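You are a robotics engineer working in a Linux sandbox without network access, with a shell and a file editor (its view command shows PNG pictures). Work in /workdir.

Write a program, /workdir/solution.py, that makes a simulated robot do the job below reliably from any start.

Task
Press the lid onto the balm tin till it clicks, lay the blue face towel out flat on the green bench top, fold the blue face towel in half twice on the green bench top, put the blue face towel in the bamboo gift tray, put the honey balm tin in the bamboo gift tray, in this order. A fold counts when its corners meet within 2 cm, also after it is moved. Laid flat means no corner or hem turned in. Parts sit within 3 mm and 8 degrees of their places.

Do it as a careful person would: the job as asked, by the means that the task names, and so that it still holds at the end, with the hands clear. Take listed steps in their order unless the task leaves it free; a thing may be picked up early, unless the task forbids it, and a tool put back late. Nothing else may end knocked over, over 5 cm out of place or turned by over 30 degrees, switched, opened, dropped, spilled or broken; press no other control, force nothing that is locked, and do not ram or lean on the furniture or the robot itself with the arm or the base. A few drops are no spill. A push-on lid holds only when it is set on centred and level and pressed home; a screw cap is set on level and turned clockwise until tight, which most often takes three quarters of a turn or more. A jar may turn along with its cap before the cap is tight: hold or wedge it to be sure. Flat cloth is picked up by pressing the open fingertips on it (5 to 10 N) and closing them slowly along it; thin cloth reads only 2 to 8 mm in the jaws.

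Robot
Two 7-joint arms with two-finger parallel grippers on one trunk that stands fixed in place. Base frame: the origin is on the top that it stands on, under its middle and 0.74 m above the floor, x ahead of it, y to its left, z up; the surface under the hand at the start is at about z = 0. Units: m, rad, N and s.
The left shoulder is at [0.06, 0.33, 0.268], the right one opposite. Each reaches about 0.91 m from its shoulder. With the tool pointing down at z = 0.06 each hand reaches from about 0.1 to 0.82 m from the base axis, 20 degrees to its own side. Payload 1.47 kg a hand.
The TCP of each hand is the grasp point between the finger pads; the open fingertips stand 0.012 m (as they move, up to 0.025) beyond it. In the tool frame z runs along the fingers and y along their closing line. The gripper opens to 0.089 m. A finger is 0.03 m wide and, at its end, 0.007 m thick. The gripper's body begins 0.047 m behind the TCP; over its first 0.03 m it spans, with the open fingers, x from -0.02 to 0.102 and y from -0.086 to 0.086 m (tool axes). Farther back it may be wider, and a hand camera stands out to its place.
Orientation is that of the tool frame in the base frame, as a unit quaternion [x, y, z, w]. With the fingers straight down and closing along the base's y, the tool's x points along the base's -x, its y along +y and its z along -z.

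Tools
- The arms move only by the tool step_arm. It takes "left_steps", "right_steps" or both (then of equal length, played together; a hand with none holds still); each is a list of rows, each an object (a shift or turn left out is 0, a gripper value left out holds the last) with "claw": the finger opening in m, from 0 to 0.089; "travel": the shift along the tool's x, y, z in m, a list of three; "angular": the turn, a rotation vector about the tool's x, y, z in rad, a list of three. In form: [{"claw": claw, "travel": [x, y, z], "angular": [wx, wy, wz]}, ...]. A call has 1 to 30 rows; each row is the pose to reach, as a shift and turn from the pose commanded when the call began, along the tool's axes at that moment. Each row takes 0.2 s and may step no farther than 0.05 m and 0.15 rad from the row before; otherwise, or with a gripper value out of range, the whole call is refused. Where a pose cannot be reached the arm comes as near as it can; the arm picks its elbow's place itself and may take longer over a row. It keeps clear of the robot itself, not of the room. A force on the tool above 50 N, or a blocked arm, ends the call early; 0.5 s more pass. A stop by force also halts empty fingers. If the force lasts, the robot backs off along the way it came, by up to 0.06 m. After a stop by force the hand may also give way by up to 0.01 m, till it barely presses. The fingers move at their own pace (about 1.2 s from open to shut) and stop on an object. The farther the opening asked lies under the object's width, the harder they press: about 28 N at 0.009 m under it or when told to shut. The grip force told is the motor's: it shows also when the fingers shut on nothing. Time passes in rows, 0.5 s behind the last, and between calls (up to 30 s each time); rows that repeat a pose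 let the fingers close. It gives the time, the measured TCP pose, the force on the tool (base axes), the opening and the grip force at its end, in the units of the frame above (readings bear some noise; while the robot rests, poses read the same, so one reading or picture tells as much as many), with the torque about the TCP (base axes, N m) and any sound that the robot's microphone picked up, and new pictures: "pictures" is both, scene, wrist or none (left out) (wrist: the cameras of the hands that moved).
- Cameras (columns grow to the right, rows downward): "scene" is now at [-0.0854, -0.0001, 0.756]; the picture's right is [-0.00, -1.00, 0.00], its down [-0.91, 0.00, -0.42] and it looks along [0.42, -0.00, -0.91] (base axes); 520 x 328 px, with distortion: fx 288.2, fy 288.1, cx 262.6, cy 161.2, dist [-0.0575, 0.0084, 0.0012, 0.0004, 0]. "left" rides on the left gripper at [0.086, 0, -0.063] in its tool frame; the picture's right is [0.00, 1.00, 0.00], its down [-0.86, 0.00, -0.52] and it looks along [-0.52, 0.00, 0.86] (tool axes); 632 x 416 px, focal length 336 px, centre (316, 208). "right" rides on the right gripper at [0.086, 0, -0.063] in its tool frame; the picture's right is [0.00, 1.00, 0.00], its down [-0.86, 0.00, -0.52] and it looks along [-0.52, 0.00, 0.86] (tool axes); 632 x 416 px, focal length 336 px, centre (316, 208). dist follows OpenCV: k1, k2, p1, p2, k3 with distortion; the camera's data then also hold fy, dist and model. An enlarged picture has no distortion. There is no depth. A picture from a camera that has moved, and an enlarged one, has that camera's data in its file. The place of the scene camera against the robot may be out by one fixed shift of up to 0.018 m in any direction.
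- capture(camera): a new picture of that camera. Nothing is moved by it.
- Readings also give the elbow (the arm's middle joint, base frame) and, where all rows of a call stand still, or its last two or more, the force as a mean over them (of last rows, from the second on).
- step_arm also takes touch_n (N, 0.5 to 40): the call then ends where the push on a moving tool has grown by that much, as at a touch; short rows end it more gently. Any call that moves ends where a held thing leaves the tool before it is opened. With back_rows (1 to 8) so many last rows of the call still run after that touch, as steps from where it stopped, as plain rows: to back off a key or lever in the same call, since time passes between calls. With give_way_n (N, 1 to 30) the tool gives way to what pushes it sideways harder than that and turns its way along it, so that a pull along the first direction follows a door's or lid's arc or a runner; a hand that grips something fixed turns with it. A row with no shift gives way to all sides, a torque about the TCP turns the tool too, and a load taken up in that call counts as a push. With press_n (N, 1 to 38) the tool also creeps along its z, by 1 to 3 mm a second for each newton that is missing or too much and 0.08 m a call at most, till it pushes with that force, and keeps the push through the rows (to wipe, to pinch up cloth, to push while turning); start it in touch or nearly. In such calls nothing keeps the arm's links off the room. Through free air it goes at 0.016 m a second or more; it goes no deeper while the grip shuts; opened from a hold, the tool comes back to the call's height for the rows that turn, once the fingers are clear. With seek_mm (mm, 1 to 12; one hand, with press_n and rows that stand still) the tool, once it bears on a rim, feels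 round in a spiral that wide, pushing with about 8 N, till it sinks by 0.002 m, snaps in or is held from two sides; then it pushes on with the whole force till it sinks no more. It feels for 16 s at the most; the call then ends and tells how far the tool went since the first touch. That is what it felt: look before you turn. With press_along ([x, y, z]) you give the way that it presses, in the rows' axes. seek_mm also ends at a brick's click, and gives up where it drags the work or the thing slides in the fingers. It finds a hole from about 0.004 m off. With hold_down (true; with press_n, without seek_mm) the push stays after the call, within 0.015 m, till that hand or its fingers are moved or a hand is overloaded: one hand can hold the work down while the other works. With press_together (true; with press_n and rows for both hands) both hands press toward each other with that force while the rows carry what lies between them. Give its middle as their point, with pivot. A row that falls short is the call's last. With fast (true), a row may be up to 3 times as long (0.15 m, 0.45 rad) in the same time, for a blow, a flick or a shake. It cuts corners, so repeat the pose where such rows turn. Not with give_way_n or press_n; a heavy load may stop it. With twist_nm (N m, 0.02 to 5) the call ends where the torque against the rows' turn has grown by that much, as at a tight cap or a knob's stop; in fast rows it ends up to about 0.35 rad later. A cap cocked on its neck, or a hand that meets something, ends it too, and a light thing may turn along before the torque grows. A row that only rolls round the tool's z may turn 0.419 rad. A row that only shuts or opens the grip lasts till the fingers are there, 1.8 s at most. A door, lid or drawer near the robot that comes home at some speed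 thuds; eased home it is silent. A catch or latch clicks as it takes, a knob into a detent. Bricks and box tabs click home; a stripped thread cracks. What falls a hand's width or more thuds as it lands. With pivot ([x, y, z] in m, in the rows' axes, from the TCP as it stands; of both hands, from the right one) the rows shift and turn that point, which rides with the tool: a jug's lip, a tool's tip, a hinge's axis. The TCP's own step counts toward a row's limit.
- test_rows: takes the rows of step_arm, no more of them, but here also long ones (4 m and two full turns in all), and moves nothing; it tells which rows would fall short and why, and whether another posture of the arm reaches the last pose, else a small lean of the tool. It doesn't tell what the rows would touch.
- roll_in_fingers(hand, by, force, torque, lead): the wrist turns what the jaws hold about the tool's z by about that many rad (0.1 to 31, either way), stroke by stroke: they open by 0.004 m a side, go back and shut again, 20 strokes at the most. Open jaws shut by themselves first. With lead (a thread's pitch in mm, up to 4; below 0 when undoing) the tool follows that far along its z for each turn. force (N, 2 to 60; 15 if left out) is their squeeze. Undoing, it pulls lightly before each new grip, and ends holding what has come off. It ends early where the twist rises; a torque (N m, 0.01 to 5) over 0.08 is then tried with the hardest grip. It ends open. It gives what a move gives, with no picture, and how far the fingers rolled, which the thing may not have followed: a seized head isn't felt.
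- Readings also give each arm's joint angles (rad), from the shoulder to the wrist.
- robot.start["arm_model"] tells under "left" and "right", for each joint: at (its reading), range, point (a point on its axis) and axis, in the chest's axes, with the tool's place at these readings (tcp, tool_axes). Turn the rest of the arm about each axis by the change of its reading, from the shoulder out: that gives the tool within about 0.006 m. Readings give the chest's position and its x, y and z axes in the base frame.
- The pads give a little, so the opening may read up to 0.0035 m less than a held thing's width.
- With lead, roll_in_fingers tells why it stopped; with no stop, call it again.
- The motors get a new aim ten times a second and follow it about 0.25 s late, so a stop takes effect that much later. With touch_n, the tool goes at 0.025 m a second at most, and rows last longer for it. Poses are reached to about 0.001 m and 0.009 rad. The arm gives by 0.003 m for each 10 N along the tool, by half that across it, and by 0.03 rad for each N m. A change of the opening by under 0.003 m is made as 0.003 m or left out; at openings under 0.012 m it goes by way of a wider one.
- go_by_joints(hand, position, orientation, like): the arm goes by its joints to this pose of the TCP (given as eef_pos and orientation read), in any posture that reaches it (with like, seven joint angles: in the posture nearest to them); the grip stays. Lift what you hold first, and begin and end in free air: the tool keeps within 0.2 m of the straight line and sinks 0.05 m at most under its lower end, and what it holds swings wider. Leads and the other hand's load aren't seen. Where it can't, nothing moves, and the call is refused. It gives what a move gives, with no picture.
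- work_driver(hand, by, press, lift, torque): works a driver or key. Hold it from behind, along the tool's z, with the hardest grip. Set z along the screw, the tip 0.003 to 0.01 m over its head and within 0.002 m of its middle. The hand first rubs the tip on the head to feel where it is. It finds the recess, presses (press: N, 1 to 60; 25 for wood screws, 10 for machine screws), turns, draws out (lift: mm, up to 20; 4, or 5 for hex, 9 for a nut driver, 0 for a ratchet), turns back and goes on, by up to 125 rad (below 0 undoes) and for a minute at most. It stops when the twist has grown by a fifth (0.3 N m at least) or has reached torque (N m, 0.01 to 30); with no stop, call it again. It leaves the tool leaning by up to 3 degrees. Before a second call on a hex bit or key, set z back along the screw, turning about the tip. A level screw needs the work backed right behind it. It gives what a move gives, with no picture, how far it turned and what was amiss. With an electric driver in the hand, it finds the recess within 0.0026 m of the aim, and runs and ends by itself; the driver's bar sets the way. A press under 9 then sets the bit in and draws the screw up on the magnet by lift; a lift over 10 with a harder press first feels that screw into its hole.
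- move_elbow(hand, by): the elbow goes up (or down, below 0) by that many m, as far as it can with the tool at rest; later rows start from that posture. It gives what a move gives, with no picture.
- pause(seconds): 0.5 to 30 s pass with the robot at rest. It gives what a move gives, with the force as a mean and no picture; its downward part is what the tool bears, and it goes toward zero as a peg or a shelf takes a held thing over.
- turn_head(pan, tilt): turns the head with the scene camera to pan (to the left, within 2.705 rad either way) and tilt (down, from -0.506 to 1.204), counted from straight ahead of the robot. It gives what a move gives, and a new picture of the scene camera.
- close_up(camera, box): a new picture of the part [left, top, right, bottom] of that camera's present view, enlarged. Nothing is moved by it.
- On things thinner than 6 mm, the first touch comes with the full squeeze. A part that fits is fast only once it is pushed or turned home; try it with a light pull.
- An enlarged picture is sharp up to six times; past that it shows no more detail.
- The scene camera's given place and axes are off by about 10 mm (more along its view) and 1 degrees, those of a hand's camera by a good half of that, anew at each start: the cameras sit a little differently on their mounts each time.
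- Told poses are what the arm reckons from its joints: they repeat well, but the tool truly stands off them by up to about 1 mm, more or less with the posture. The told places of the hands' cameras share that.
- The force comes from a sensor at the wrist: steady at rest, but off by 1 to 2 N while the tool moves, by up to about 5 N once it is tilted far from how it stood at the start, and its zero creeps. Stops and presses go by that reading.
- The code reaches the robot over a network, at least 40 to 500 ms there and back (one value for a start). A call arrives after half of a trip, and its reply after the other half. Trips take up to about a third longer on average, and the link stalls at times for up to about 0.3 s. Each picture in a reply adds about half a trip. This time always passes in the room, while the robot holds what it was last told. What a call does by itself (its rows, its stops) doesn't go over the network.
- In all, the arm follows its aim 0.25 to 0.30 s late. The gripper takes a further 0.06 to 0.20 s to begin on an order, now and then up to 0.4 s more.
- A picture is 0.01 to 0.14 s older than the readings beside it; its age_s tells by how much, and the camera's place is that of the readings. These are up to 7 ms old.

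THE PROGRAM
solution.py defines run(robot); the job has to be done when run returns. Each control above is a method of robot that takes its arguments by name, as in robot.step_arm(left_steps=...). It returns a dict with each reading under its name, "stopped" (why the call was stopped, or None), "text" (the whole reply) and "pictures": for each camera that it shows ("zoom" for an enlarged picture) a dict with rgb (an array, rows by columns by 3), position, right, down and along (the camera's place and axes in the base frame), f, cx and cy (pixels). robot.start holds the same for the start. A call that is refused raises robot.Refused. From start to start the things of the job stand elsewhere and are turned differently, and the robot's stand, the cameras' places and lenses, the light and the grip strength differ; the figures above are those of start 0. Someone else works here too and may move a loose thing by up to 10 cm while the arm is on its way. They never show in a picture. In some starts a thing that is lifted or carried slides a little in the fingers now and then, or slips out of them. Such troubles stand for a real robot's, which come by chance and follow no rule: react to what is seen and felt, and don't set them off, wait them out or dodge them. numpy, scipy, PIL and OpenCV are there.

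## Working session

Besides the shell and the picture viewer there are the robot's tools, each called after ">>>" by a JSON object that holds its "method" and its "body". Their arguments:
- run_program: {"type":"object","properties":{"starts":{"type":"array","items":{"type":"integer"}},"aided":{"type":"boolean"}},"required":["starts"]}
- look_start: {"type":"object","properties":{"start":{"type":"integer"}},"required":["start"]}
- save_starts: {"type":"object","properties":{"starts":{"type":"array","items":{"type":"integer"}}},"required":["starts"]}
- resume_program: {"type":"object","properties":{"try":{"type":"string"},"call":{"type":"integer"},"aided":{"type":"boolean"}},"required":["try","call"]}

Start 0 reads:
clock: 0.0
left_eef_pos: [0.49, 0.2954, 0.2663]
left_orientation: [-0.001, 1.0, 0.0, 0.001]
left_wrist_force: [0.0, 0.0, 0.0]
left_ft_torque: [0.0, 0.0, 0.0]
left_width: 0.0888
left_gripper_force: 0.0
left_joint angles: [1.346, -0.387, -1.112, 2.079, -0.365, 1.26, -2.759]
left_elbow: [0.0861, 0.4271, 0.548]
right_eef_pos: [0.3689, -0.132, 0.3092]
right_orientation: [0.0, 1.0, 0.0, 0.0]
right_wrist_force: [0.0, 0.0, 0.0]
right_ft_torque: [0.0, 0.0, 0.0]
right_width: 0.0888
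right_gripper_force: 0.0
right_joint angles: [0.908, -0.4, -0.279, 2.183, -0.11, 1.346, -2.468]
right_elbow: [0.0302, -0.3921, 0.5581]
chest position: [-0.0001, -0.0, 0.2678]
chest axes: [[1.0, 0.0, 0.0], [0.0, 1.0, 0.0], [0.0, 0.0, 1.0]]
head pan, tilt: [-0.002, 1.134]
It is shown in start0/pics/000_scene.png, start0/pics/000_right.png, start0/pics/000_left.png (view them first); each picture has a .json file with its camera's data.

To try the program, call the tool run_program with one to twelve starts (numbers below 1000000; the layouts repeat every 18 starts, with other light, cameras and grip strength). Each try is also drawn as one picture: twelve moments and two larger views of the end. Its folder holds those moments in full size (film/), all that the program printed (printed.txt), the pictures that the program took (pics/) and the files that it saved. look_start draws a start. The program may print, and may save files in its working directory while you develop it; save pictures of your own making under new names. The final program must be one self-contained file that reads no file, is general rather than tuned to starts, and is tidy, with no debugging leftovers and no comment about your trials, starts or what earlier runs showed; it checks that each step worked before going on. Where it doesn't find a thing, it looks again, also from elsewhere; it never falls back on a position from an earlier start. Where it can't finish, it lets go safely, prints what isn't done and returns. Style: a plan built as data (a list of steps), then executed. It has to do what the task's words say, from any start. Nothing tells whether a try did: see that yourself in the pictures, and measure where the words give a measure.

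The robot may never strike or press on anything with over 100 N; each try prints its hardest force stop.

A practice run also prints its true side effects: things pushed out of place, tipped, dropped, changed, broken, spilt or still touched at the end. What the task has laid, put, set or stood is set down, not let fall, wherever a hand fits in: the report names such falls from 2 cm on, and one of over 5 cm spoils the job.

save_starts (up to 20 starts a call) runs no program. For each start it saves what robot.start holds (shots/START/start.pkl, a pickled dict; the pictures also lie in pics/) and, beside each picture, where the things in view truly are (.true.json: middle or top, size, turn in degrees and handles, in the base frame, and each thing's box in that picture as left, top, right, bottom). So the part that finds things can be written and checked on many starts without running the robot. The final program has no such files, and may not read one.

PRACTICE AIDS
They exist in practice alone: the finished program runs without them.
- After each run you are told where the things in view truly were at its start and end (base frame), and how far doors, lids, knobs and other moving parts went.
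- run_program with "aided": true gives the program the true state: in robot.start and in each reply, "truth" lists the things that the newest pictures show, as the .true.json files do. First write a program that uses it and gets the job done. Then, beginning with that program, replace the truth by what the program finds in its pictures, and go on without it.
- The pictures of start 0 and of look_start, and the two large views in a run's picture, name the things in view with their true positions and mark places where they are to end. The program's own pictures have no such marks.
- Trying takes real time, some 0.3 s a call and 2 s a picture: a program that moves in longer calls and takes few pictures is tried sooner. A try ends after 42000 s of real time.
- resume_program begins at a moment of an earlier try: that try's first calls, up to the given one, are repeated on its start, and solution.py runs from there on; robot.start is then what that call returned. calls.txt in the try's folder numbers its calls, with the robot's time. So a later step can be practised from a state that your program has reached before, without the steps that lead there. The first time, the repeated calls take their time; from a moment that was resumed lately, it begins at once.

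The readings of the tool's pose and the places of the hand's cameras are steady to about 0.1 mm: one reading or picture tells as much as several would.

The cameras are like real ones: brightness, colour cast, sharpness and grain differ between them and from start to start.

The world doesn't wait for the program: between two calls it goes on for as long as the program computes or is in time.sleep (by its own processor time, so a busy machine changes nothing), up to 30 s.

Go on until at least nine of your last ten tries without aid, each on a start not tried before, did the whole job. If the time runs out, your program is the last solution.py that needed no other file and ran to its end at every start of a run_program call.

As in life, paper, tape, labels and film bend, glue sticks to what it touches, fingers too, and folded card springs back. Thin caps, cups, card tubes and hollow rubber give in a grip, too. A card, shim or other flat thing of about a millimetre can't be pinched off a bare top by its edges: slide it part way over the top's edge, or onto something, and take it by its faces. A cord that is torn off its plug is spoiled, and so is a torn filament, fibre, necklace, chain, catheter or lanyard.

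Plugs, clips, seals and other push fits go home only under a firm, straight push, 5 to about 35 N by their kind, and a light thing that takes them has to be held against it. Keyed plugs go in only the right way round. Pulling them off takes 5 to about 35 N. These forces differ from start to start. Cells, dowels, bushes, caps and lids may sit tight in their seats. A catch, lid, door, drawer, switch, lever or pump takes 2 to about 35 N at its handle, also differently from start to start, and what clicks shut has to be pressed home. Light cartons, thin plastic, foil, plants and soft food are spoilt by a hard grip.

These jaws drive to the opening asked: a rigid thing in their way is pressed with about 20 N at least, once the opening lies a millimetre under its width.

```bash
cd /workdir; ls -laR . | head -50; cat start0/pics/*.json; nproc; python3 -c "import cv2, scipy, numpy; print(cv2.__version__, scipy.__version__, numpy.__version__)"
```

```text
.:
total 16
drwxr-xr-x  4 agent agent 4096 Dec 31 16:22 .
drwxr-xr-x 22 root  root  4096 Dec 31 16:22 ..
drwxr-xr-x  2 agent agent 4096 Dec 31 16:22 pics
drwxr-xr-x  3 agent agent 4096 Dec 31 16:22 start0

./pics:
total 8
drwxr-xr-x 2 agent agent 4096 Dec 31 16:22 .
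drwxr-xr-x 4 agent agent 4096 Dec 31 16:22 ..

./start0:
total 12
drwxr-xr-x 3 agent agent 4096 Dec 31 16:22 .
drwxr-xr-x 4 agent agent 4096 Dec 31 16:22 ..
drwxr-xr-x 2 agent agent 4096 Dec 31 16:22 pics

./start0/pics:
total 896
drwxr-xr-x 2 agent agent   4096 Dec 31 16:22 .
drwxr-xr-x 3 agent agent   4096 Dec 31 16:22 ..
-rw-r--r-- 1 agent agent    192 Jan  1  1970 000_left.json
-rw-r--r-- 1 agent agent 273717 Jan  1  1970 000_left.png
-rw-r--r-- 1 agent agent    195 Jan  1  1970 000_right.json
-rw-r--r-- 1 agent agent 349080 Jan  1  1970 000_right.png
-rw-r--r-- 1 agent agent    275 Jan  1  1970 000_scene.json
-rw-r--r-- 1 agent agent 267646 Jan  1  1970 000_scene.png
{"position": [0.4048, 0.2952, 0.3298], "right": [-0.0003, 1.0, 0.001], "down": [0.855, -0.0002, 0.5186], "along": [0.5186, 0.001, -0.855], "f": 336.5, "cx": 316.0, "cy": 208.0, "age_s": 0.106}{"position": [0.2824, -0.1325, 0.372], "right": [0.0013, 1.0, 0.0014], "down": [0.8553, -0.0019, 0.5181], "along": [0.5181, 0.0006, -0.8553], "f": 336.5, "cx": 316.0, "cy": 208.0, "age_s": 0.133}{"position": [-0.0854, -0.0001, 0.756], "right": [-0.0017, -1.0, 0.0], "down": [-0.9064, 0.0015, -0.4224], "along": [0.4224, -0.0007, -0.9064], "f": 288.2, "cx": 262.6, "cy": 161.2, "fy": 288.1, "dist": [-0.0575, 0.0084, 0.0012, 0.0004, 0], "model": "radial", "age_s": 0.128}2
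4.12.0 1.16.1 2.3.5
```

View /workdir/start0/pics/000_scene.png

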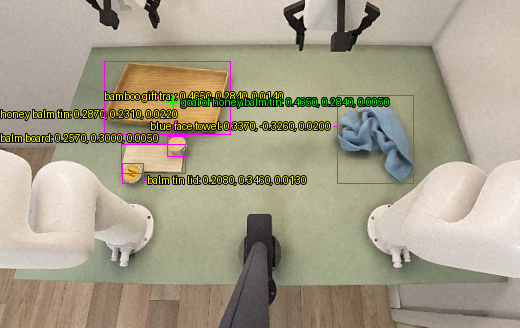

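View /workdir/start0/pics/000_right.png

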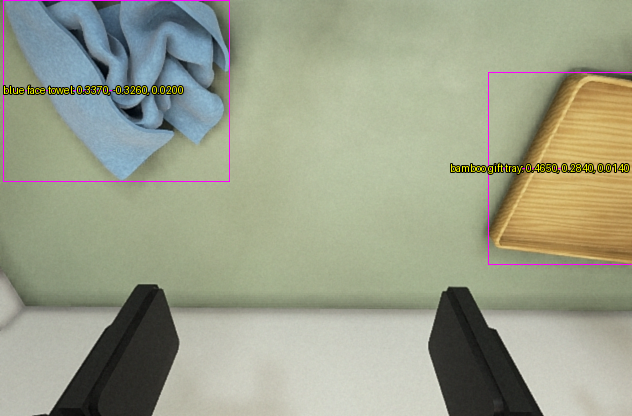

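View /workdir/start0/pics/000_left.png

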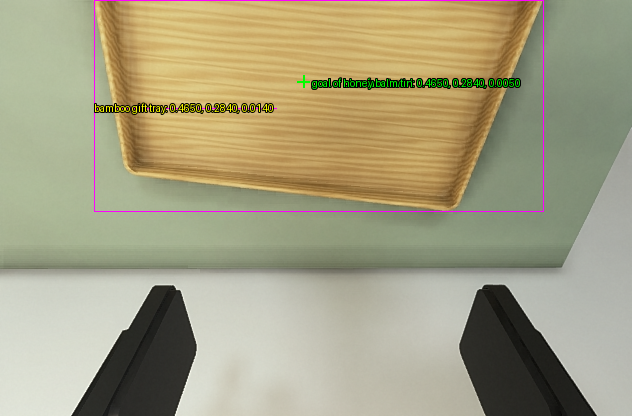

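>>> {"method": "save_starts", "body": {"starts": [0,1,2,3,4,5,6,7,8,9,10,11,12,13,14,15,16,17]}}

```text
shots/0: start.pkl, pics/000_scene.true.json, pics/000_right.true.json, pics/000_left.true.json
shots/1: start.pkl, pics/000_scene.true.json, pics/000_right.true.json, pics/000_left.true.json
shots/2: start.pkl, pics/000_scene.true.json, pics/000_right.true.json, pics/000_left.true.json
shots/3: start.pkl, pics/000_scene.true.json, pics/000_right.true.json, pics/000_left.true.json
shots/4: start.pkl, pics/000_scene.true.json, pics/000_right.true.json, pics/000_left.true.json
shots/5: start.pkl, pics/000_scene.true.json, pics/000_right.true.json, pics/000_left.true.json
shots/6: start.pkl, pics/000_scene.true.json, pics/000_right.true.json, pics/000_left.true.json
shots/7: start.pkl, pics/000_scene.true.json, pics/000_right.true.json, pics/000_left.true.json
shots/8: start.pkl, pics/000_scene.true.json, pics/000_right.true.json, pics/000_left.true.json
shots/9: start.pkl, pics/000_scene.true.json, pics/000_right.true.json, pics/000_left.true.json
shots/10: start.pkl, pics/000_scene.true.json, pics/000_right.true.json, pics/000_left.true.json
shots/11: start.pkl, pics/000_scene.true.json, pics/000_right.true.json, pics/000_left.true.json
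shots/12: start.pkl, pics/000_scene.true.json, pics/000_right.true.json, pics/000_left.true.json
shots/13: start.pkl, pics/000_scene.true.json, pics/000_right.true.json, pics/000_left.true.json
shots/14: start.pkl, pics/000_scene.true.json, pics/000_right.true.json, pics/000_left.true.json
shots/15: start.pkl, pics/000_scene.true.json, pics/000_right.true.json, pics/000_left.true.json
shots/16: start.pkl, pics/000_scene.true.json, pics/000_right.true.json, pics/000_left.true.json
shots/17: start.pkl, pics/000_scene.true.json, pics/000_right.true.json, pics/000_left.true.json
```

```bash
cd /workdir; ls -R shots | head -40; cat shots/0/pics/*.true.json; free -g; which gcc g++ cc; pip list 2>/dev/null
```

```text
shots:
0
1
10
11
12
13
14
15
16
17
2
3
4
5
6
7
8
9

shots/0:
pics
start.pkl

shots/0/pics:
000_left.json
000_left.png
000_left.true.json
000_right.json
000_right.png
000_right.true.json
000_scene.json
000_scene.png
000_scene.true.json

shots/1:
pics
start.pkl

shots/1/pics:
{"time_s": 0.0, "things": [{"name": "balm tin lid", "centre": [0.208, 0.346, 0.013], "size": [0.054, 0.054, 0.012], "yaw": -105.0, "tilt": 16, "foot_top_z": [-0.002, 0.028]}, {"name": "blue face towel", "centre": [0.337, -0.326, 0.02], "corners": [[0.311, -0.218, 0.028], [0.184, -0.374, 0.004], [0.327, -0.416, 0.014], [0.451, -0.349, 0.033]], "top_z": 0.059, "own_corners": [[0.337, -0.219, 0.017], [0.42, -0.267, 0.003], [0.398, -0.281, 0.028], [0.184, -0.374, 0.004]], "lies_open": 0.27}, {"name": "green bench top", "top": [0.314, 0.005, 0.0], "size": [1.19, 0.755], "yaw": -90.0}, {"name": "bamboo gift tray inside", "top": [0.465, 0.284, 0.005], "size": [0.2, 0.326], "yaw": -8.0}, {"name": "honey balm tin", "centre": [0.287, 0.231, 0.022], "size": [0.051, 0.051, 0.026], "yaw": 96.0, "tilt": 0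, "foot_top_z": [0.009, 0.035]}, {"name": "bamboo gift tray", "centre": [0.465, 0.284, 0.014], "size": [0.215, 0.34, 0.028], "yaw": -8.0, "tilt": 0, "foot_top_z": [0.0, 0.028], "box": [94, 0, 543, 211]}, {"name": "balm board", "centre": [0.257, 0.3, 0.005], "size": [0.17, 0.085, 0.009], "yaw": -90.0, "tilt": 0, "foot_top_z": [0.0, 0.009]}]}{"time_s": 0.0, "things": [{"name": "balm tin lid", "centre": [0.208, 0.346, 0.013], "size": [0.054, 0.054, 0.012], "yaw": -105.0, "tilt": 16, "foot_top_z": [-0.002, 0.028]}, {"name": "blue face towel", "centre": [0.337, -0.326, 0.02], "corners": [[0.311, -0.218, 0.028], [0.184, -0.374, 0.004], [0.327, -0.416, 0.014], [0.451, -0.349, 0.033]], "top_z": 0.059, "own_corners": [[0.337, -0.219, 0.017], [0.42, -0.267, 0.003], [0.398, -0.281, 0.028], [0.184, -0.374, 0.004]], "lies_open": 0.27, "box": [3, 0, 229, 181]}, {"name": "green bench top", "top": [0.314, 0.005, 0.0], "size": [1.19, 0.755], "yaw": -90.0}, {"name": "bamboo gift tray inside", "top": [0.465, 0.284, 0.005], "size": [0.2, 0.326], "yaw": -8.0}, {"name": "honey balm tin", "centre": [0.287, 0.231, 0.022], "size": [0.051, 0.051, 0.026], "yaw": 96.0, "tilt": 0, "foot_top_z": [0.009, 0.035]}, {"name": "bamboo gift tray", "centre": [0.465, 0.284, 0.014], "size": [0.215, 0.34, 0.028], "yaw": -8.0, "tilt": 0, "foot_top_z": [0.0, 0.028], "box": [488, 72, 632, 264]}, {"name": "balm board", "centre": [0.257, 0.3, 0.005], "size": [0.17, 0.085, 0.009], "yaw": -90.0, "tilt": 0, "foot_top_z": [0.0, 0.009]}]}{"time_s": 0.0, "things": [{"name": "balm tin lid", "centre": [0.208, 0.346, 0.013], "size": [0.054, 0.054, 0.012], "yaw": -105.0, "tilt": 16, "foot_top_z": [-0.002, 0.028], "box": [122, 163, 143, 183]}, {"name": "blue face towel", "centre": [0.337, -0.326, 0.02], "corners": [[0.311, -0.218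, 0.028], [0.184, -0.374, 0.004], [0.327, -0.416, 0.014], [0.451, -0.349, 0.033]], "top_z": 0.059, "own_corners": [[0.337, -0.219, 0.017], [0.42, -0.267, 0.003], [0.398, -0.281, 0.028], [0.184, -0.374, 0.004]], "lies_open": 0.27, "box": [337, 95, 413, 183]}, {"name": "green bench top", "top": [0.314, 0.005, 0.0], "size": [1.19, 0.755], "yaw": -90.0}, {"name": "bamboo gift tray inside", "top": [0.465, 0.284, 0.005], "size": [0.2, 0.326], "yaw": -8.0}, {"name": "honey balm tin", "centre": [0.287, 0.231, 0.022], "size": [0.051, 0.051, 0.026], "yaw": 96.0, "tilt": 0, "foot_top_z": [0.009, 0.035], "box": [167, 136, 187, 156]}, {"name": "bamboo gift tray", "centre": [0.465, 0.284, 0.014], "size": [0.215, 0.34, 0.028], "yaw": -8.0, "tilt": 0, "foot_top_z": [0.0, 0.028], "box": [104, 61, 230, 134]}, {"name": "balm board", "centre": [0.257, 0.3, 0.005], "size": [0.17, 0.085, 0.009], "yaw": -90.0, "tilt": 0, "foot_top_z": [0.0, 0.009], "box": [121, 144, 185, 173]}]}               total        used        free      shared  buff/cache   available
Mem:               3           0           3           0           0           3
Swap:              0           0           0which: no gcc in (/usr/local/sbin:/usr/local/bin:/usr/sbin:/usr/bin:/sbin:/bin)
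which: no g++ in (/usr/local/sbin:/usr/local/bin:/usr/sbin:/usr/bin:/sbin:/bin)
which: no cc in (/usr/local/sbin:/usr/local/bin:/usr/sbin:/usr/bin:/sbin:/bin)
```

View /workdir/v/a.png

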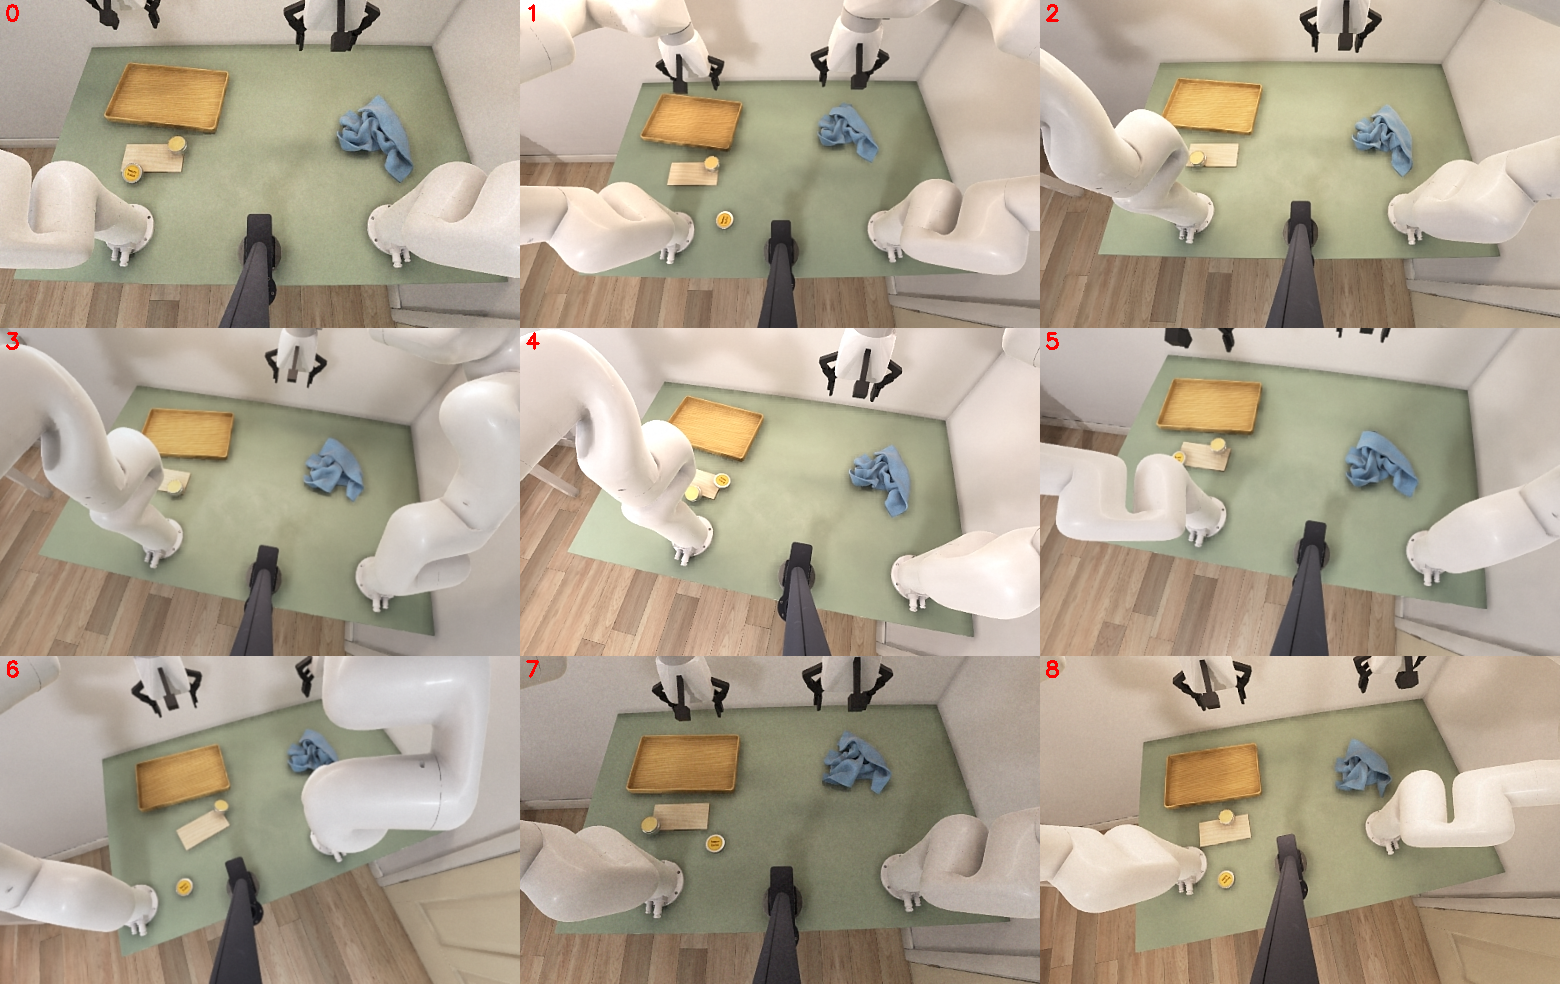

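View /workdir/v/b.png

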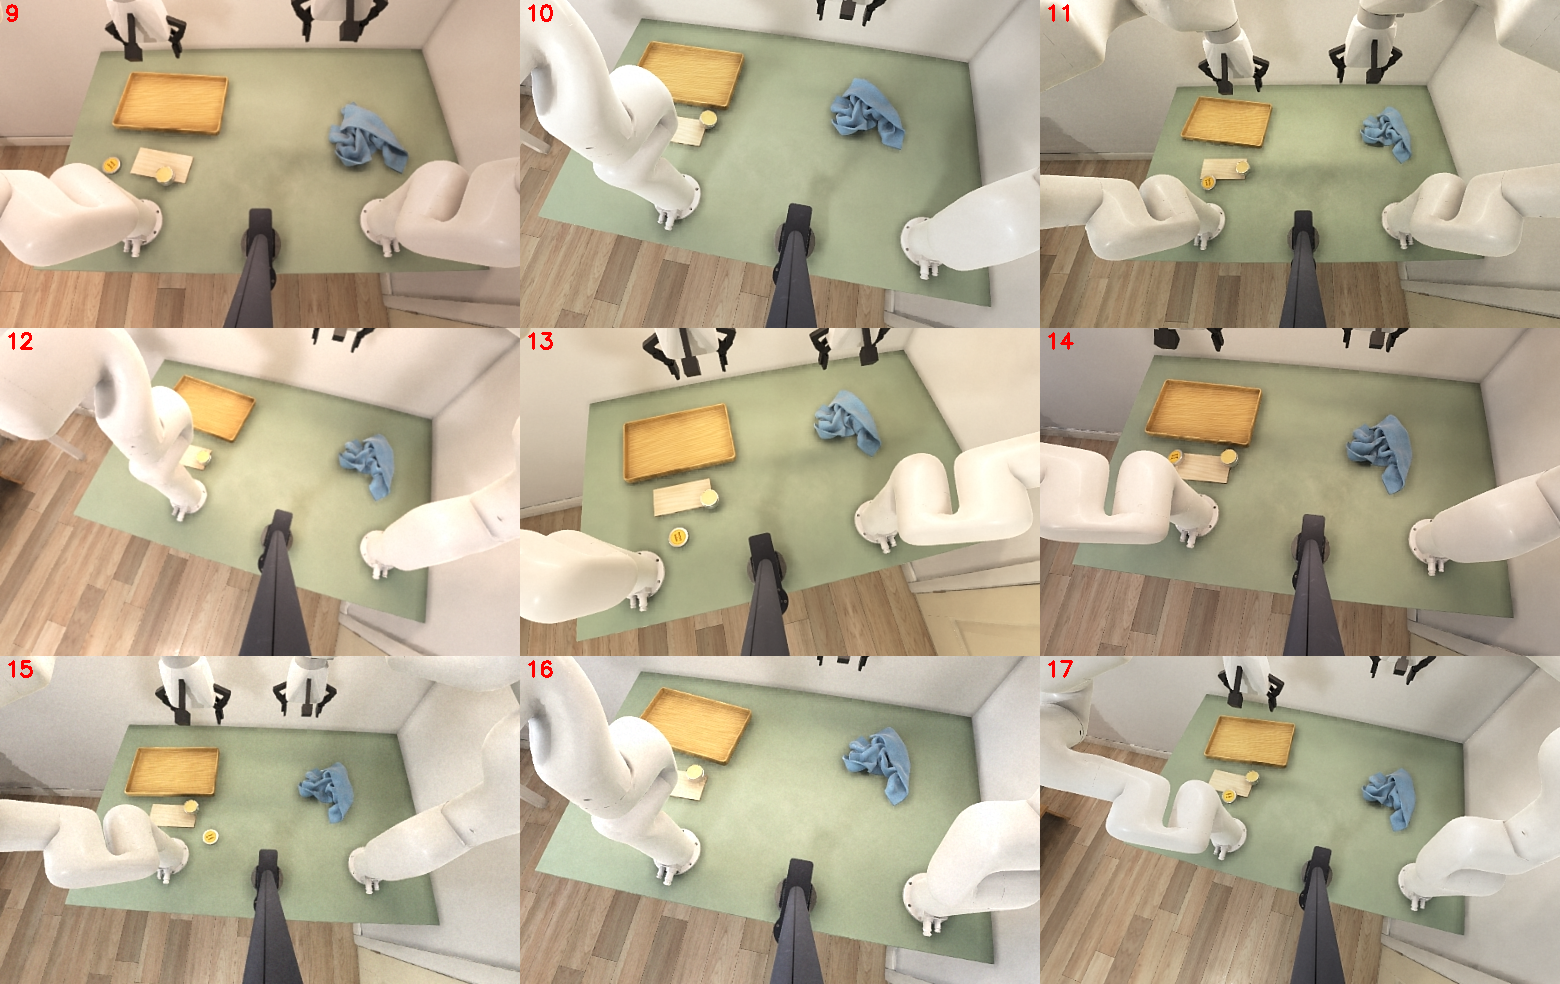

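```bash
mkdir -p /workdir/dev; cd /workdir; cat > dev/lib0.py <<'EOF'
import time, json, pickle
import numpy as np, cv2
from scipy.spatial.transform import Rotation as Rot

HANDS = ("left", "right")
def down(yaw=0.0):
    return Rot.from_euler("z", yaw).as_matrix() @ np.diag([-1.0, 1.0, -1.0])

class Bot:
    def __init__(self, robot):
        self.r = robot
        self.last = robot.start
        self.n = 0
    def pose(self, h):
        return np.array(self.last[h + "_eef_pos"], float), Rot.from_quat(self.last[h + "_orientation"]).as_matrix()
    def call(self, name, **kw):
        t = time.time()
        out = getattr(self.r, name)(**kw)
        if "left_eef_pos" in out: self.last = out
        self.n += 1
        print(f"[{self.n}] {name} real {time.time()-t:.1f}s clock {out.get('clock')} stopped {out.get('stopped')}")
        return out
    def move(self, goals, step=0.04, turn=0.13, claw=None, hold=0, **kw):
        n = 1
        for h, (p, R) in goals.items():
            p0, R0 = self.pose(h)
            n = max(n, int(np.ceil(np.linalg.norm(np.array(p) - p0) / step)), int(np.ceil(Rot.from_matrix(R0.T @ R).magnitude() / turn)))
        if n + hold > 30:
            mid = {}
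            for h, (p, R) in goals.items():
                p0, R0 = self.pose(h)
                mid[h] = ((p0 + np.array(p)) / 2, R0 @ Rot.from_rotvec(Rot.from_matrix(R0.T @ R).as_rotvec() / 2).as_matrix())
            self.move(mid, step, turn, claw)
            return self.move(goals, step, turn, claw, hold, **kw)
        args = {}
        for h, (p, R) in goals.items():
            p0, R0 = self.pose(h)
            d = R0.T @ (np.array(p) - p0); w = Rot.from_matrix(R0.T @ R).as_rotvec()
            rows = []
            for i in range(1, n + 1 + hold):
                s = min(1, i / n)
                row = {"travel": (d * s).tolist(), "angular": (w * s).tolist()}
                if claw is not None: row["claw"] = claw
                rows.append(row)
            args[h + "_steps"] = rows
        return self.call("step_arm", **args, **kw)
def truth(out, name):
    for t in out.get("truth", []):
        if t["name"] == name: return t
EOF
cat dev/lib0.py - > solution.py <<'EOF'
def run(robot):
    b = Bot(robot)
    print(robot.start.keys())
    tin = truth(robot.start, "honey balm tin"); lid = truth(robot.start, "balm tin lid"); tw = truth(robot.start, "blue face towel")
    c = np.array(tw["centre"])
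    o = b.move({"right": ([c[0]+0.06, c[1], 0.2], Rot.from_euler("y", 0.4).as_matrix() @ down(0)), "left": ([0.26, 0.29, 0.12], down(0))}, pictures="both")
    print(o["text"]); print(o.keys())
    o = b.call("close_up", camera="scene", box=[320, 80, 430, 190])
    print(o["text"]); print(o.keys()); print({k:(v if k!='rgb' else v.shape) for k,v in o["pictures"]["zoom"].items()})
    o = b.call("close_up", camera="scene", box=[110, 125, 200, 195])
    o = b.move({"left": ([tin["centre"][0], tin["centre"][1], 0.07], down(0))}, pictures="wrist")
    o = b.call("close_up", camera="left", box=[216, 60, 416, 260])
    print({k:(v if k!='rgb' else v.shape) for k,v in o["pictures"]["zoom"].items()})
    o = b.move({"left": ([lid["centre"][0]+0.03, lid["centre"][1], 0.07], down(0))}, pictures="wrist")
    print(o["text"])
    o = b.call("test_rows", left_steps=[{"travel":[0.15,0,0]}])
    print(o)
    o = b.call("pause", seconds=5)
    print(o["text"])
EOF
```

```text
(no output)
```

>>> {"method": "run_program", "body": {"starts": [0], "aided": true}}

```text
start 0: the program ran to its end; ended at 11 s after 8 calls; force stops 0; side effects: none; picture: runs/002_start0/film.png
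truly, at the start (base frame, m): balm tin lid middle [0.208, 0.346, 0.013], turned -105.0 degrees; blue face towel middle [0.337, -0.326, 0.02], its own corners [[0.337, -0.219, 0.017], [0.42, -0.267, 0.003], [0.398, -0.281, 0.028], [0.184, -0.374, 0.004]], 27% lying open; green bench top top [0.314, 0.005, 0.0], turned -90.0 degrees; bamboo gift tray inside top [0.465, 0.284, 0.005], turned -8.0 degrees; honey balm tin middle [0.287, 0.231, 0.022], turned 96.0 degrees; bamboo gift tray middle [0.465, 0.284, 0.014], turned -8.0 degrees; balm board middle [0.257, 0.3, 0.005], turned -90.0 degrees
truly, at the end (base frame, m): balm tin lid middle [0.208, 0.346, 0.013], turned -105.0 degrees; blue face towel middle [0.337, -0.326, 0.02], its own corners [[0.337, -0.219, 0.017], [0.42, -0.267, 0.003], [0.398, -0.281, 0.028], [0.184, -0.374, 0.004]], 27% lying open; green bench top top [0.314, 0.005, 0.0], turned -90.0 degrees; bamboo gift tray inside top [0.465, 0.284, 0.005], turned -8.0 degrees; honey balm tin middle [0.287, 0.231, 0.022], turned 96.0 degrees; balm board middle [0.257, 0.3, 0.005], turned -90.0 degrees; bamboo gift tray middle [0.465, 0.284, 0.014], turned -8.0 degrees
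st axes: [[1.0, 0.0001, 0.0], [-0.0001, 1.0, 0.0], [0.0, 0.0, 1.0]]
head pan, tilt: [-0.002, 1.134]
[7] test_rows real 0.2s clock None stopped None
{'stopped': None, 'text': "left hand would fall short: row 1 (row 1: the arm would meet the robot's body; short by 0.15 m and 0.0 rad; no clear posture reaches the last pose from here)", 'left hand would fall short': "row 1 (row 1: the arm would meet the robot's body; short by 0.15 m and 0.0 rad; no clear posture reaches the last pose from here)", 'truth': [{'name': 'balm tin lid', 'centre': [0.208, 0.346, 0.013], 'size': [0.054, 0.054, 0.012], 'yaw': -105.0, 'tilt': 16, 'foot_top_z': [-0.002, 0.028]}, {'name': 'blue face towel', 'centre': [0.337, -0.326, 0.02], 'corners': [[0.311, -0.218, 0.028], [0.184, -0.374, 0.004], [0.327, -0.416, 0.014], [0.451, -0.349, 0.033]], 'top_z': 0.059, 'own_corners': [[0.337, -0.219, 0.017], [0.42, -0.267, 0.003], [0.398, -0.281, 0.028], [0.184, -0.374, 0.004]], 'lies_open': 0.27}, {'name': 'green bench top', 'top': [0.314, 0.005, 0.0], 'size': [1.19, 0.755], 'yaw': -90.0}, {'name': 'bamboo gift tray inside', 'top': [0.465, 0.284, 0.005], 'size': [0.2, 0.326], 'yaw': -8.0}, {'name': 'honey balm tin', 'centre': [0.287, 0.231, 0.022], 'size': [0.051, 0.051, 0.026], 'yaw': 96.0, 'tilt': 0, 'foot_top_z': [0.009, 0.035]}, {'name': 'balm board', 'centre': [0.257, 0.3, 0.005], 'size': [0.17, 0.085, 0.009], 'yaw': -90.0, 'tilt': 0, 'foot_top_z': [0.0, 0.009]}, {'name': 'bamboo gift tray', 'centre': [0.465, 0.284, 0.014], 'size': [0.215, 0.34, 0.028], 'yaw': -8.0, 'tilt': 0, 'foot_top_z': [0.0, 0.028]}], 'pictures': {}}
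[8] pause real 3.7s clock 11.0 stopped None
clock: 11.0
left_eef_pos: [0.242, 0.3382, 0.0701]
left_orientation: [0.001, 1.0, -0.003, -0.002]
left_wrist_force: [0.1, 0.0, 0.0]
left_mean force: [0.12, -0.02, 0.13]
left_ft_torque: [0.0, 0.01, 0.0]
left_width: 0.0888
left_gripper_force: 0.1
left_joint angles: [0.492, -1.115, -0.88, 3.157, -0.878, 1.105, -2.639]
left_elbow: [-0.1404, 0.4829, 0.427]
right_eef_pos: [0.3973, -0.3259, 0.2002]
right_orientation: [0.0, 0.98, 0.0, -0.199]
right_wrist_force: [-0.4, 0.1, 0.9]
right_mean force: [-0.31, 0.02, 0.95]
right_ft_torque: [-0.02, -0.11, 0.05]
right_width: 0.0888
right_gripper_force: 0.1
right_joint angles: [0.86, -0.119, -0.824, 2.182, -0.065, 1.442, -3.063]
right_elbow: [0.09, -0.3539, 0.563]
chest position: [-0.0001, -0.0, 0.2678]
chest axes: [[1.0, 0.0, 0.0], [0.0, 1.0, 0.0], [0.0, 0.0, 1.0]]
head pan, tilt: [-0.002, 1.134]
```

```bash
cd /workdir; ls -R runs/002_start0; cut -c1-400 runs/002_start0/printed.txt | grep -v "^chest\|^head\|elbow\|torque"; cat runs/002_start0/calls.txt | cut -c1-200; cat runs/002_start0/pics/*zoom*.json
```

```text
runs/002_start0:
calls.txt
film
film.png
pics
printed.txt
solution.py

runs/002_start0/film:
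00_0s.png
01_0s.png
02_2s.png
03_2s.png
04_2s.png
05_2s.png
06_11s.png
07_11s.png
08_11s.png
09_11s.png
10_11s.png
11_11s.png

runs/002_start0/pics:
000_left.json
000_left.png
000_right.json
000_right.png
000_scene.json
000_scene.png
001_left.json
001_left.png
001_right.json
001_right.png
001_scene.json
001_scene.png
002_zoom.json
002_zoom.png
003_zoom.json
003_zoom.png
004_left.json
004_left.png
005_zoom.json
005_zoom.png
006_left.json
006_left.png
[1] step_arm real 2.4s clock 2.2 stopped None
clock: 2.2
left_eef_pos: [0.2604, 0.2905, 0.1198]
left_orientation: [-0.001, 1.0, 0.0, 0.002]
left_wrist_force: [0.2, -0.2, 0.3]
left_width: 0.0888
left_gripper_force: 0.2
left_joint angles: [0.787, -1.101, -0.691, 3.026, -0.661, 1.189, -2.431]
right_eef_pos: [0.3974, -0.3263, 0.2003]
right_orientation: [0.0, 0.98, 0.0, -0.199]
right_wrist_force: [-0.3, -0.1, 0.9]
right_width: 0.0888
right_gripper_force: 0.0
right_joint angles: [0.86, -0.117, -0.826, 2.18, -0.065, 1.442, -3.065]
left joints allow a turn about the tool's z of: [1.047, -6.283]
right joints allow a turn about the tool's z of: [6.109, 0.0]
[2] close_up real 0.4s clock None stopped None
2.91 times; it has an f, cx and cy of its own
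dict_keys(['stopped', 'text', '2.91 times; it has an f, cx and cy of its own', 'truth', 'pictures'])
{'position': array([-8.54e-02, -1.00e-04,  7.56e-01]), 'right': array([-0.0016, -1.    ,  0.    ]), 'down': array([-0.9064,  0.0015, -0.4224]), 'along': array([ 4.224e-01, -7.000e-04, -9.064e-01]), 'f': 838.1, 'cx': -73.0, 'cy': 242.2, 'age_s': 0.109, 'rgb': (327, 520, 3)}
[3] close_up real 0.3s clock None stopped None
[4] step_arm real 1.2s clock 3.8 stopped None
[5] close_up real 0.3s clock None stopped None
{'position': array([0.2007, 0.2305, 0.1333]), 'right': array([-0.    ,  1.    ,  0.0025]), 'down': array([ 0.8559, -0.0013,  0.5171]), 'along': array([ 0.5171,  0.0021, -0.8559]), 'f': 700.0, 'cx': 316.0, 'cy': 307.8, 'age_s': 0.127, 'rgb': (416, 632, 3)}
[6] step_arm real 1.4s clock 5.3 stopped None
clock: 5.3
left_eef_pos: [0.2418, 0.3382, 0.07]
left_orientation: [0.001, 1.0, -0.003, -0.001]
left_wrist_force: [0.2, 0.0, 0.3]
left_width: 0.0888
left_gripper_force: 0.3
left_joint angles: [0.489, -1.121, -0.881, 3.161, -0.88, 1.105, -2.642]
left hand out of reach, approached as far as the arm can: row 4 (row 4: the arm would meet the robot's body; short by 0.008 m and 0.0 rad)
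right_eef_pos: [0.3974, -0.3258, 0.2002]
right_orientation: [-0.001, 0.98, 0.0, -0.199]
right_wrist_force: [-0.2, 0.0, 1.0]
right_width: 0.0888
right_gripper_force: 0.1
right_joint angles: [0.86, -0.117, -0.824, 2.182, -0.065, 1.442, -3.063]
left joints allow a turn about the tool's z of: [0.524, -5.585]
[7] test_rows real 0.2s clock None stopped None
{'stopped': None, 'text': "left hand would fall short: row 1 (row 1: the arm would meet the robot's body; short by 0.15 m and 0.0 rad; no clear posture reaches the last pose from here)", 'left hand would fall short': "row 1 (row 1: the arm would meet the robot's body; short by 0.15 m and 0.0 rad; no clear posture reaches the last pose from here)", 'truth': [{'name': 'balm tin lid', 'centre': [0.20
[8] pause real 3.7s clock 11.0 stopped None
clock: 11.0
left_eef_pos: [0.242, 0.3382, 0.0701]
left_orientation: [0.001, 1.0, -0.003, -0.002]
left_wrist_force: [0.1, 0.0, 0.0]
left_mean force: [0.12, -0.02, 0.13]
left_width: 0.0888
left_gripper_force: 0.1
left_joint angles: [0.492, -1.115, -0.88, 3.157, -0.878, 1.105, -2.639]
right_eef_pos: [0.3973, -0.3259, 0.2002]
right_orientation: [0.0, 0.98, 0.0, -0.199]
right_wrist_force: [-0.4, 0.1, 0.9]
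right_mean force: [-0.31, 0.02, 0.95]
right_width: 0.0888
right_gripper_force: 0.1
right_joint angles: [0.86, -0.119, -0.824, 2.182, -0.065, 1.442, -3.063]
1 2.2 s step_arm
2 2.4 s close_up
3 2.5 s close_up
4 3.8 s step_arm
5 3.9 s close_up
6 5.3 s step_arm
7 5.5 s test_rows
8 11.0 s pause
{"position": [-0.0854, -0.0001, 0.756], "right": [-0.0016, -1.0, 0.0], "down": [-0.9064, 0.0015, -0.4224], "along": [0.4224, -0.0007, -0.9064], "f": 838.1, "cx": -73.0, "cy": 242.2, "age_s": 0.109}{"position": [-0.0854, -0.0001, 0.756], "right": [-0.0017, -1.0, 0.0], "down": [-0.9064, 0.0015, -0.4224], "along": [0.4224, -0.0007, -0.9064], "f": 1323.8, "cx": 760.9, "cy": 169.9, "age_s": 0.13}{"position": [0.2007, 0.2305, 0.1333], "right": [-0.0, 1.0, 0.0025], "down": [0.8559, -0.0013, 0.5171], "along": [0.5171, 0.0021, -0.8559], "f": 700.0, "cx": 316.0, "cy": 307.8, "age_s": 0.127}
```

```bash
cd /workdir; cat > dev/tile.py <<'EOF'
#!/usr/bin/env python3
"""tile.py out cols files..."""
import sys, cv2, numpy as np, os
out, cols = sys.argv[1], int(sys.argv[2])
W = int(os.environ.get("W", 632)); H = int(W * 416 / 632)
ims = []
for f in sys.argv[3:]:
    im = cv2.imread(f)
    s = min(W / im.shape[1], H / im.shape[0])
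    im = cv2.resize(im, None, fx=s, fy=s, interpolation=cv2.INTER_AREA if s < 1 else cv2.INTER_CUBIC)
    c = np.zeros((H, W, 3), np.uint8); c[:im.shape[0], :im.shape[1]] = im[:H, :W]
    parts = f.split("/")
    cv2.putText(c, (parts[1][:16] + " " if len(parts) > 2 else "") + os.path.basename(f)[:-4], (4, 14), 0, 0.45, (0, 0, 255), 1)
    ims.append(c)
while len(ims) % cols: ims.append(np.zeros((H, W, 3), np.uint8))
cv2.imwrite(out, np.vstack([np.hstack(ims[i:i + cols]) for i in range(0, len(ims), cols)]))
EOF
chmod +x dev/tile.py; P=runs/002_start0/pics; dev/tile.py v/a.png 3 $P/001_left.png $P/001_right.png $P/002_zoom.png $P/003_zoom.png $P/005_zoom.png $P/006_left.png
```

```text
(no output)
```

View /workdir/v/a.png

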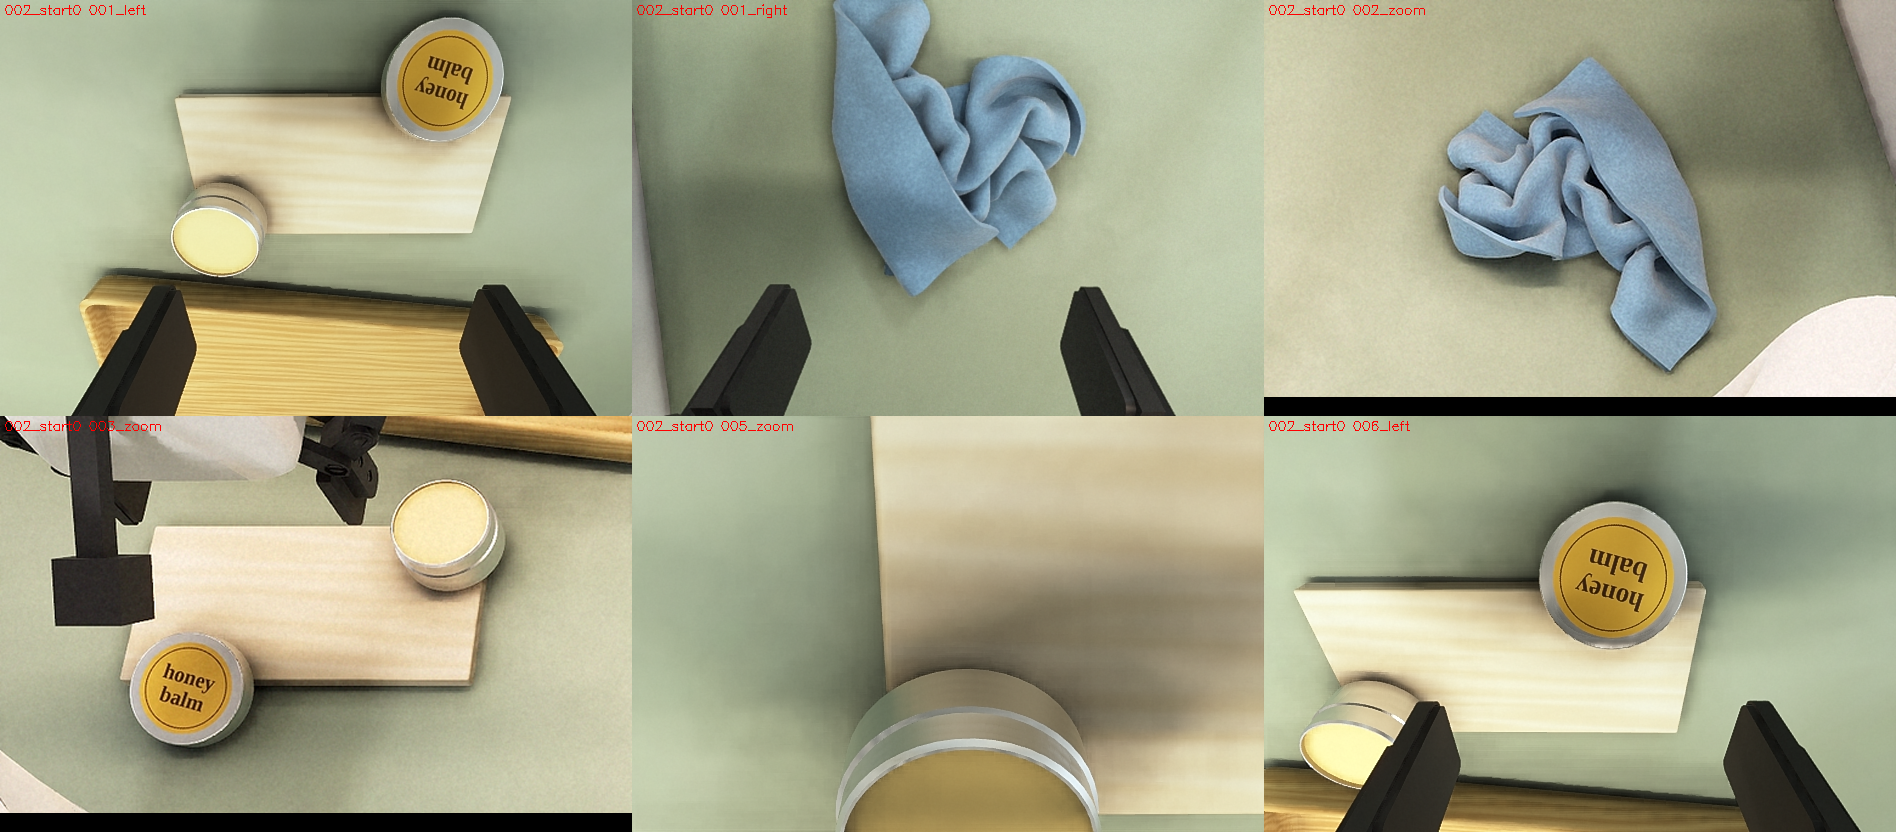

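View /workdir/runs/002_start0/film.png

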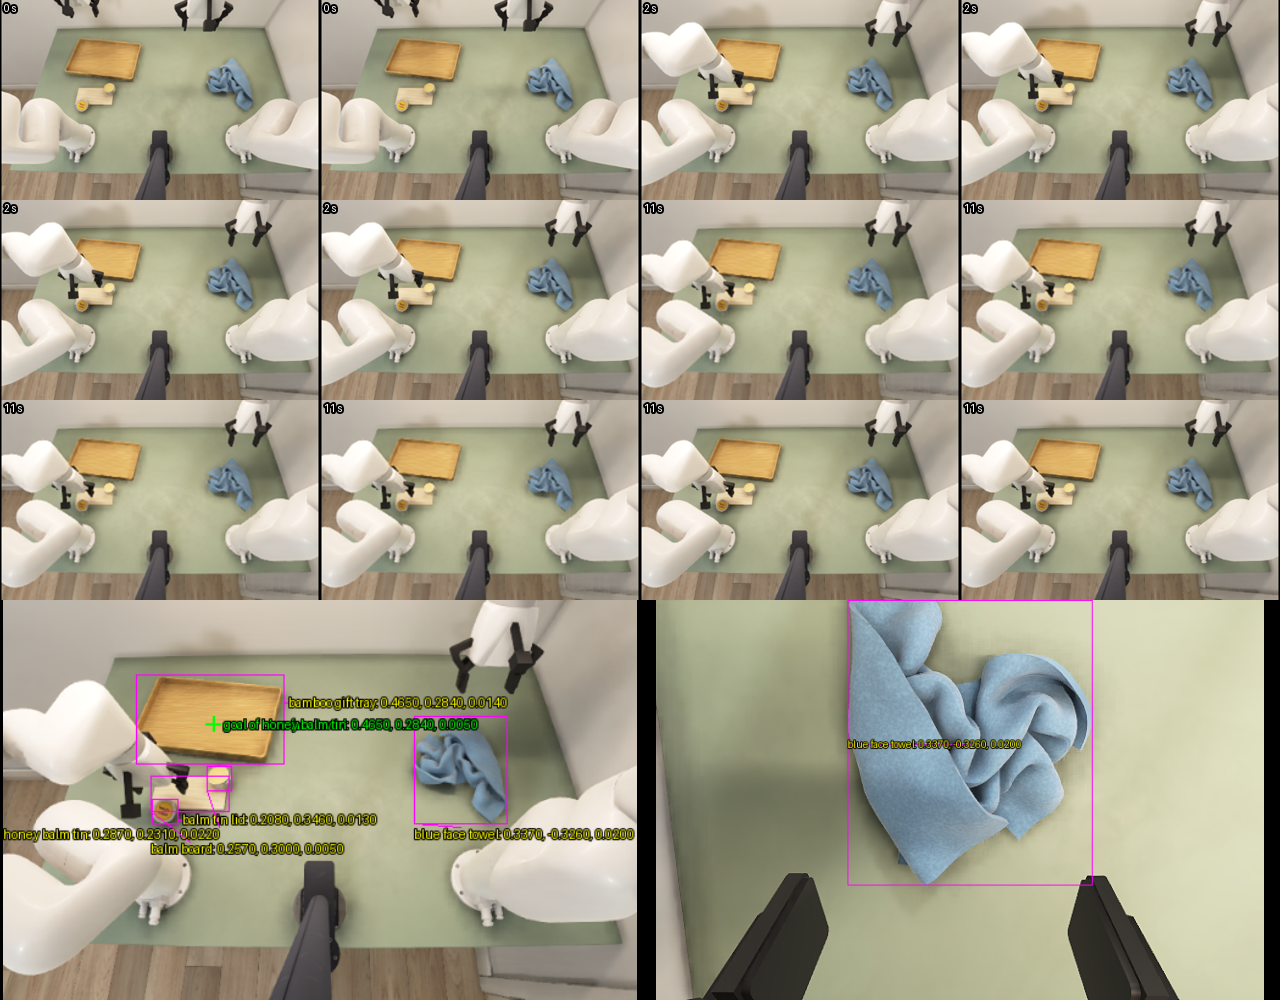

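```bash
cd /workdir; cat >> dev/lib0.py <<'EOF'
def tip(w):
    return 0.012 + np.sqrt(0.055**2 - (0.0355 - (0.089 - w) / 2) ** 2) - 0.042
def brief(o, h):
    t = truth(o, "blue face towel")
    print("   ", h, o[h+"_eef_pos"], "F", o[h+"_wrist_force"], "w", o[h+"_width"], "g", o[h+"_gripper_force"], [l for l in o["text"].split("\n") if not l.startswith(("left_","right_","chest","head","clock"))])
    if t: print("      own", t["own_corners"], t["lies_open"], t["top_z"])
def pinch(b, h, xy, yaw, w=0.04, force=7, z0=0.03):
    R = down(yaw)
    b.move({h: ([xy[0], xy[1], 0.12], R)}, claw=w, hold=2)
    o = b.move({h: ([xy[0], xy[1], tip(w) + z0], R)}, pictures="both"); brief(o, h)
    o = b.move({h: ([xy[0], xy[1], tip(w) - 0.004], R)}, step=0.004, touch_n=4); brief(o, h)
    n = 10
    rows = [{"claw": w}] * 3 + [{"claw": w * (1 - (i + 1) / n)} for i in range(n)] + [{"claw": 0}] * 3
    o = b.call("step_arm", **{h + "_steps": rows}, press_n=force, pictures="both"); brief(o, h)
    return o
EOF
cat dev/lib0.py - > solution.py <<'EOF'
def run(robot):
    b = Bot(robot)
    tw = truth(robot.start, "blue face towel")
    c = np.array(tw["own_corners"][1])
    d = np.array([-0.85, -0.5])
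    yaw = np.arctan2(d[1], d[0]) + np.pi/2
    o = pinch(b, "right", c[:2] + d * 0.02, yaw)
    p, R = b.pose("right")
    o = b.move({"right": (p + [0, 0, 0.08], R)}, step=0.02, pictures="both"); brief(o, "right")
    o = b.move({"right": ([0.42, -0.2, 0.3], R)}, step=0.02, pictures="both"); brief(o, "right")
    o = b.move({"right": ([0.42, -0.15, 0.5], R)}, step=0.02, pictures="both"); brief(o, "right")
    o = b.call("turn_head", pan=-0.2, tilt=0.8); brief(o, "right")
    # left wrist camera looks sideways
    z = np.array([0, -1, 0.]); x = np.array([0, 0, 1.]); R = np.column_stack([x, np.cross(z, x), z])
    o = b.call("go_by_joints", hand="left", position=[0.42, 0.2, 0.3], orientation=Rot.from_matrix(R).as_quat().tolist()); brief(o, "left")
    o = b.call("capture", camera="left")
    o = b.call("pause", seconds=3);  brief(o, "right")
    o = b.call("capture", camera="scene")
    print(truth(o, "blue face towel"))
EOF
```

```text
(no output)
```

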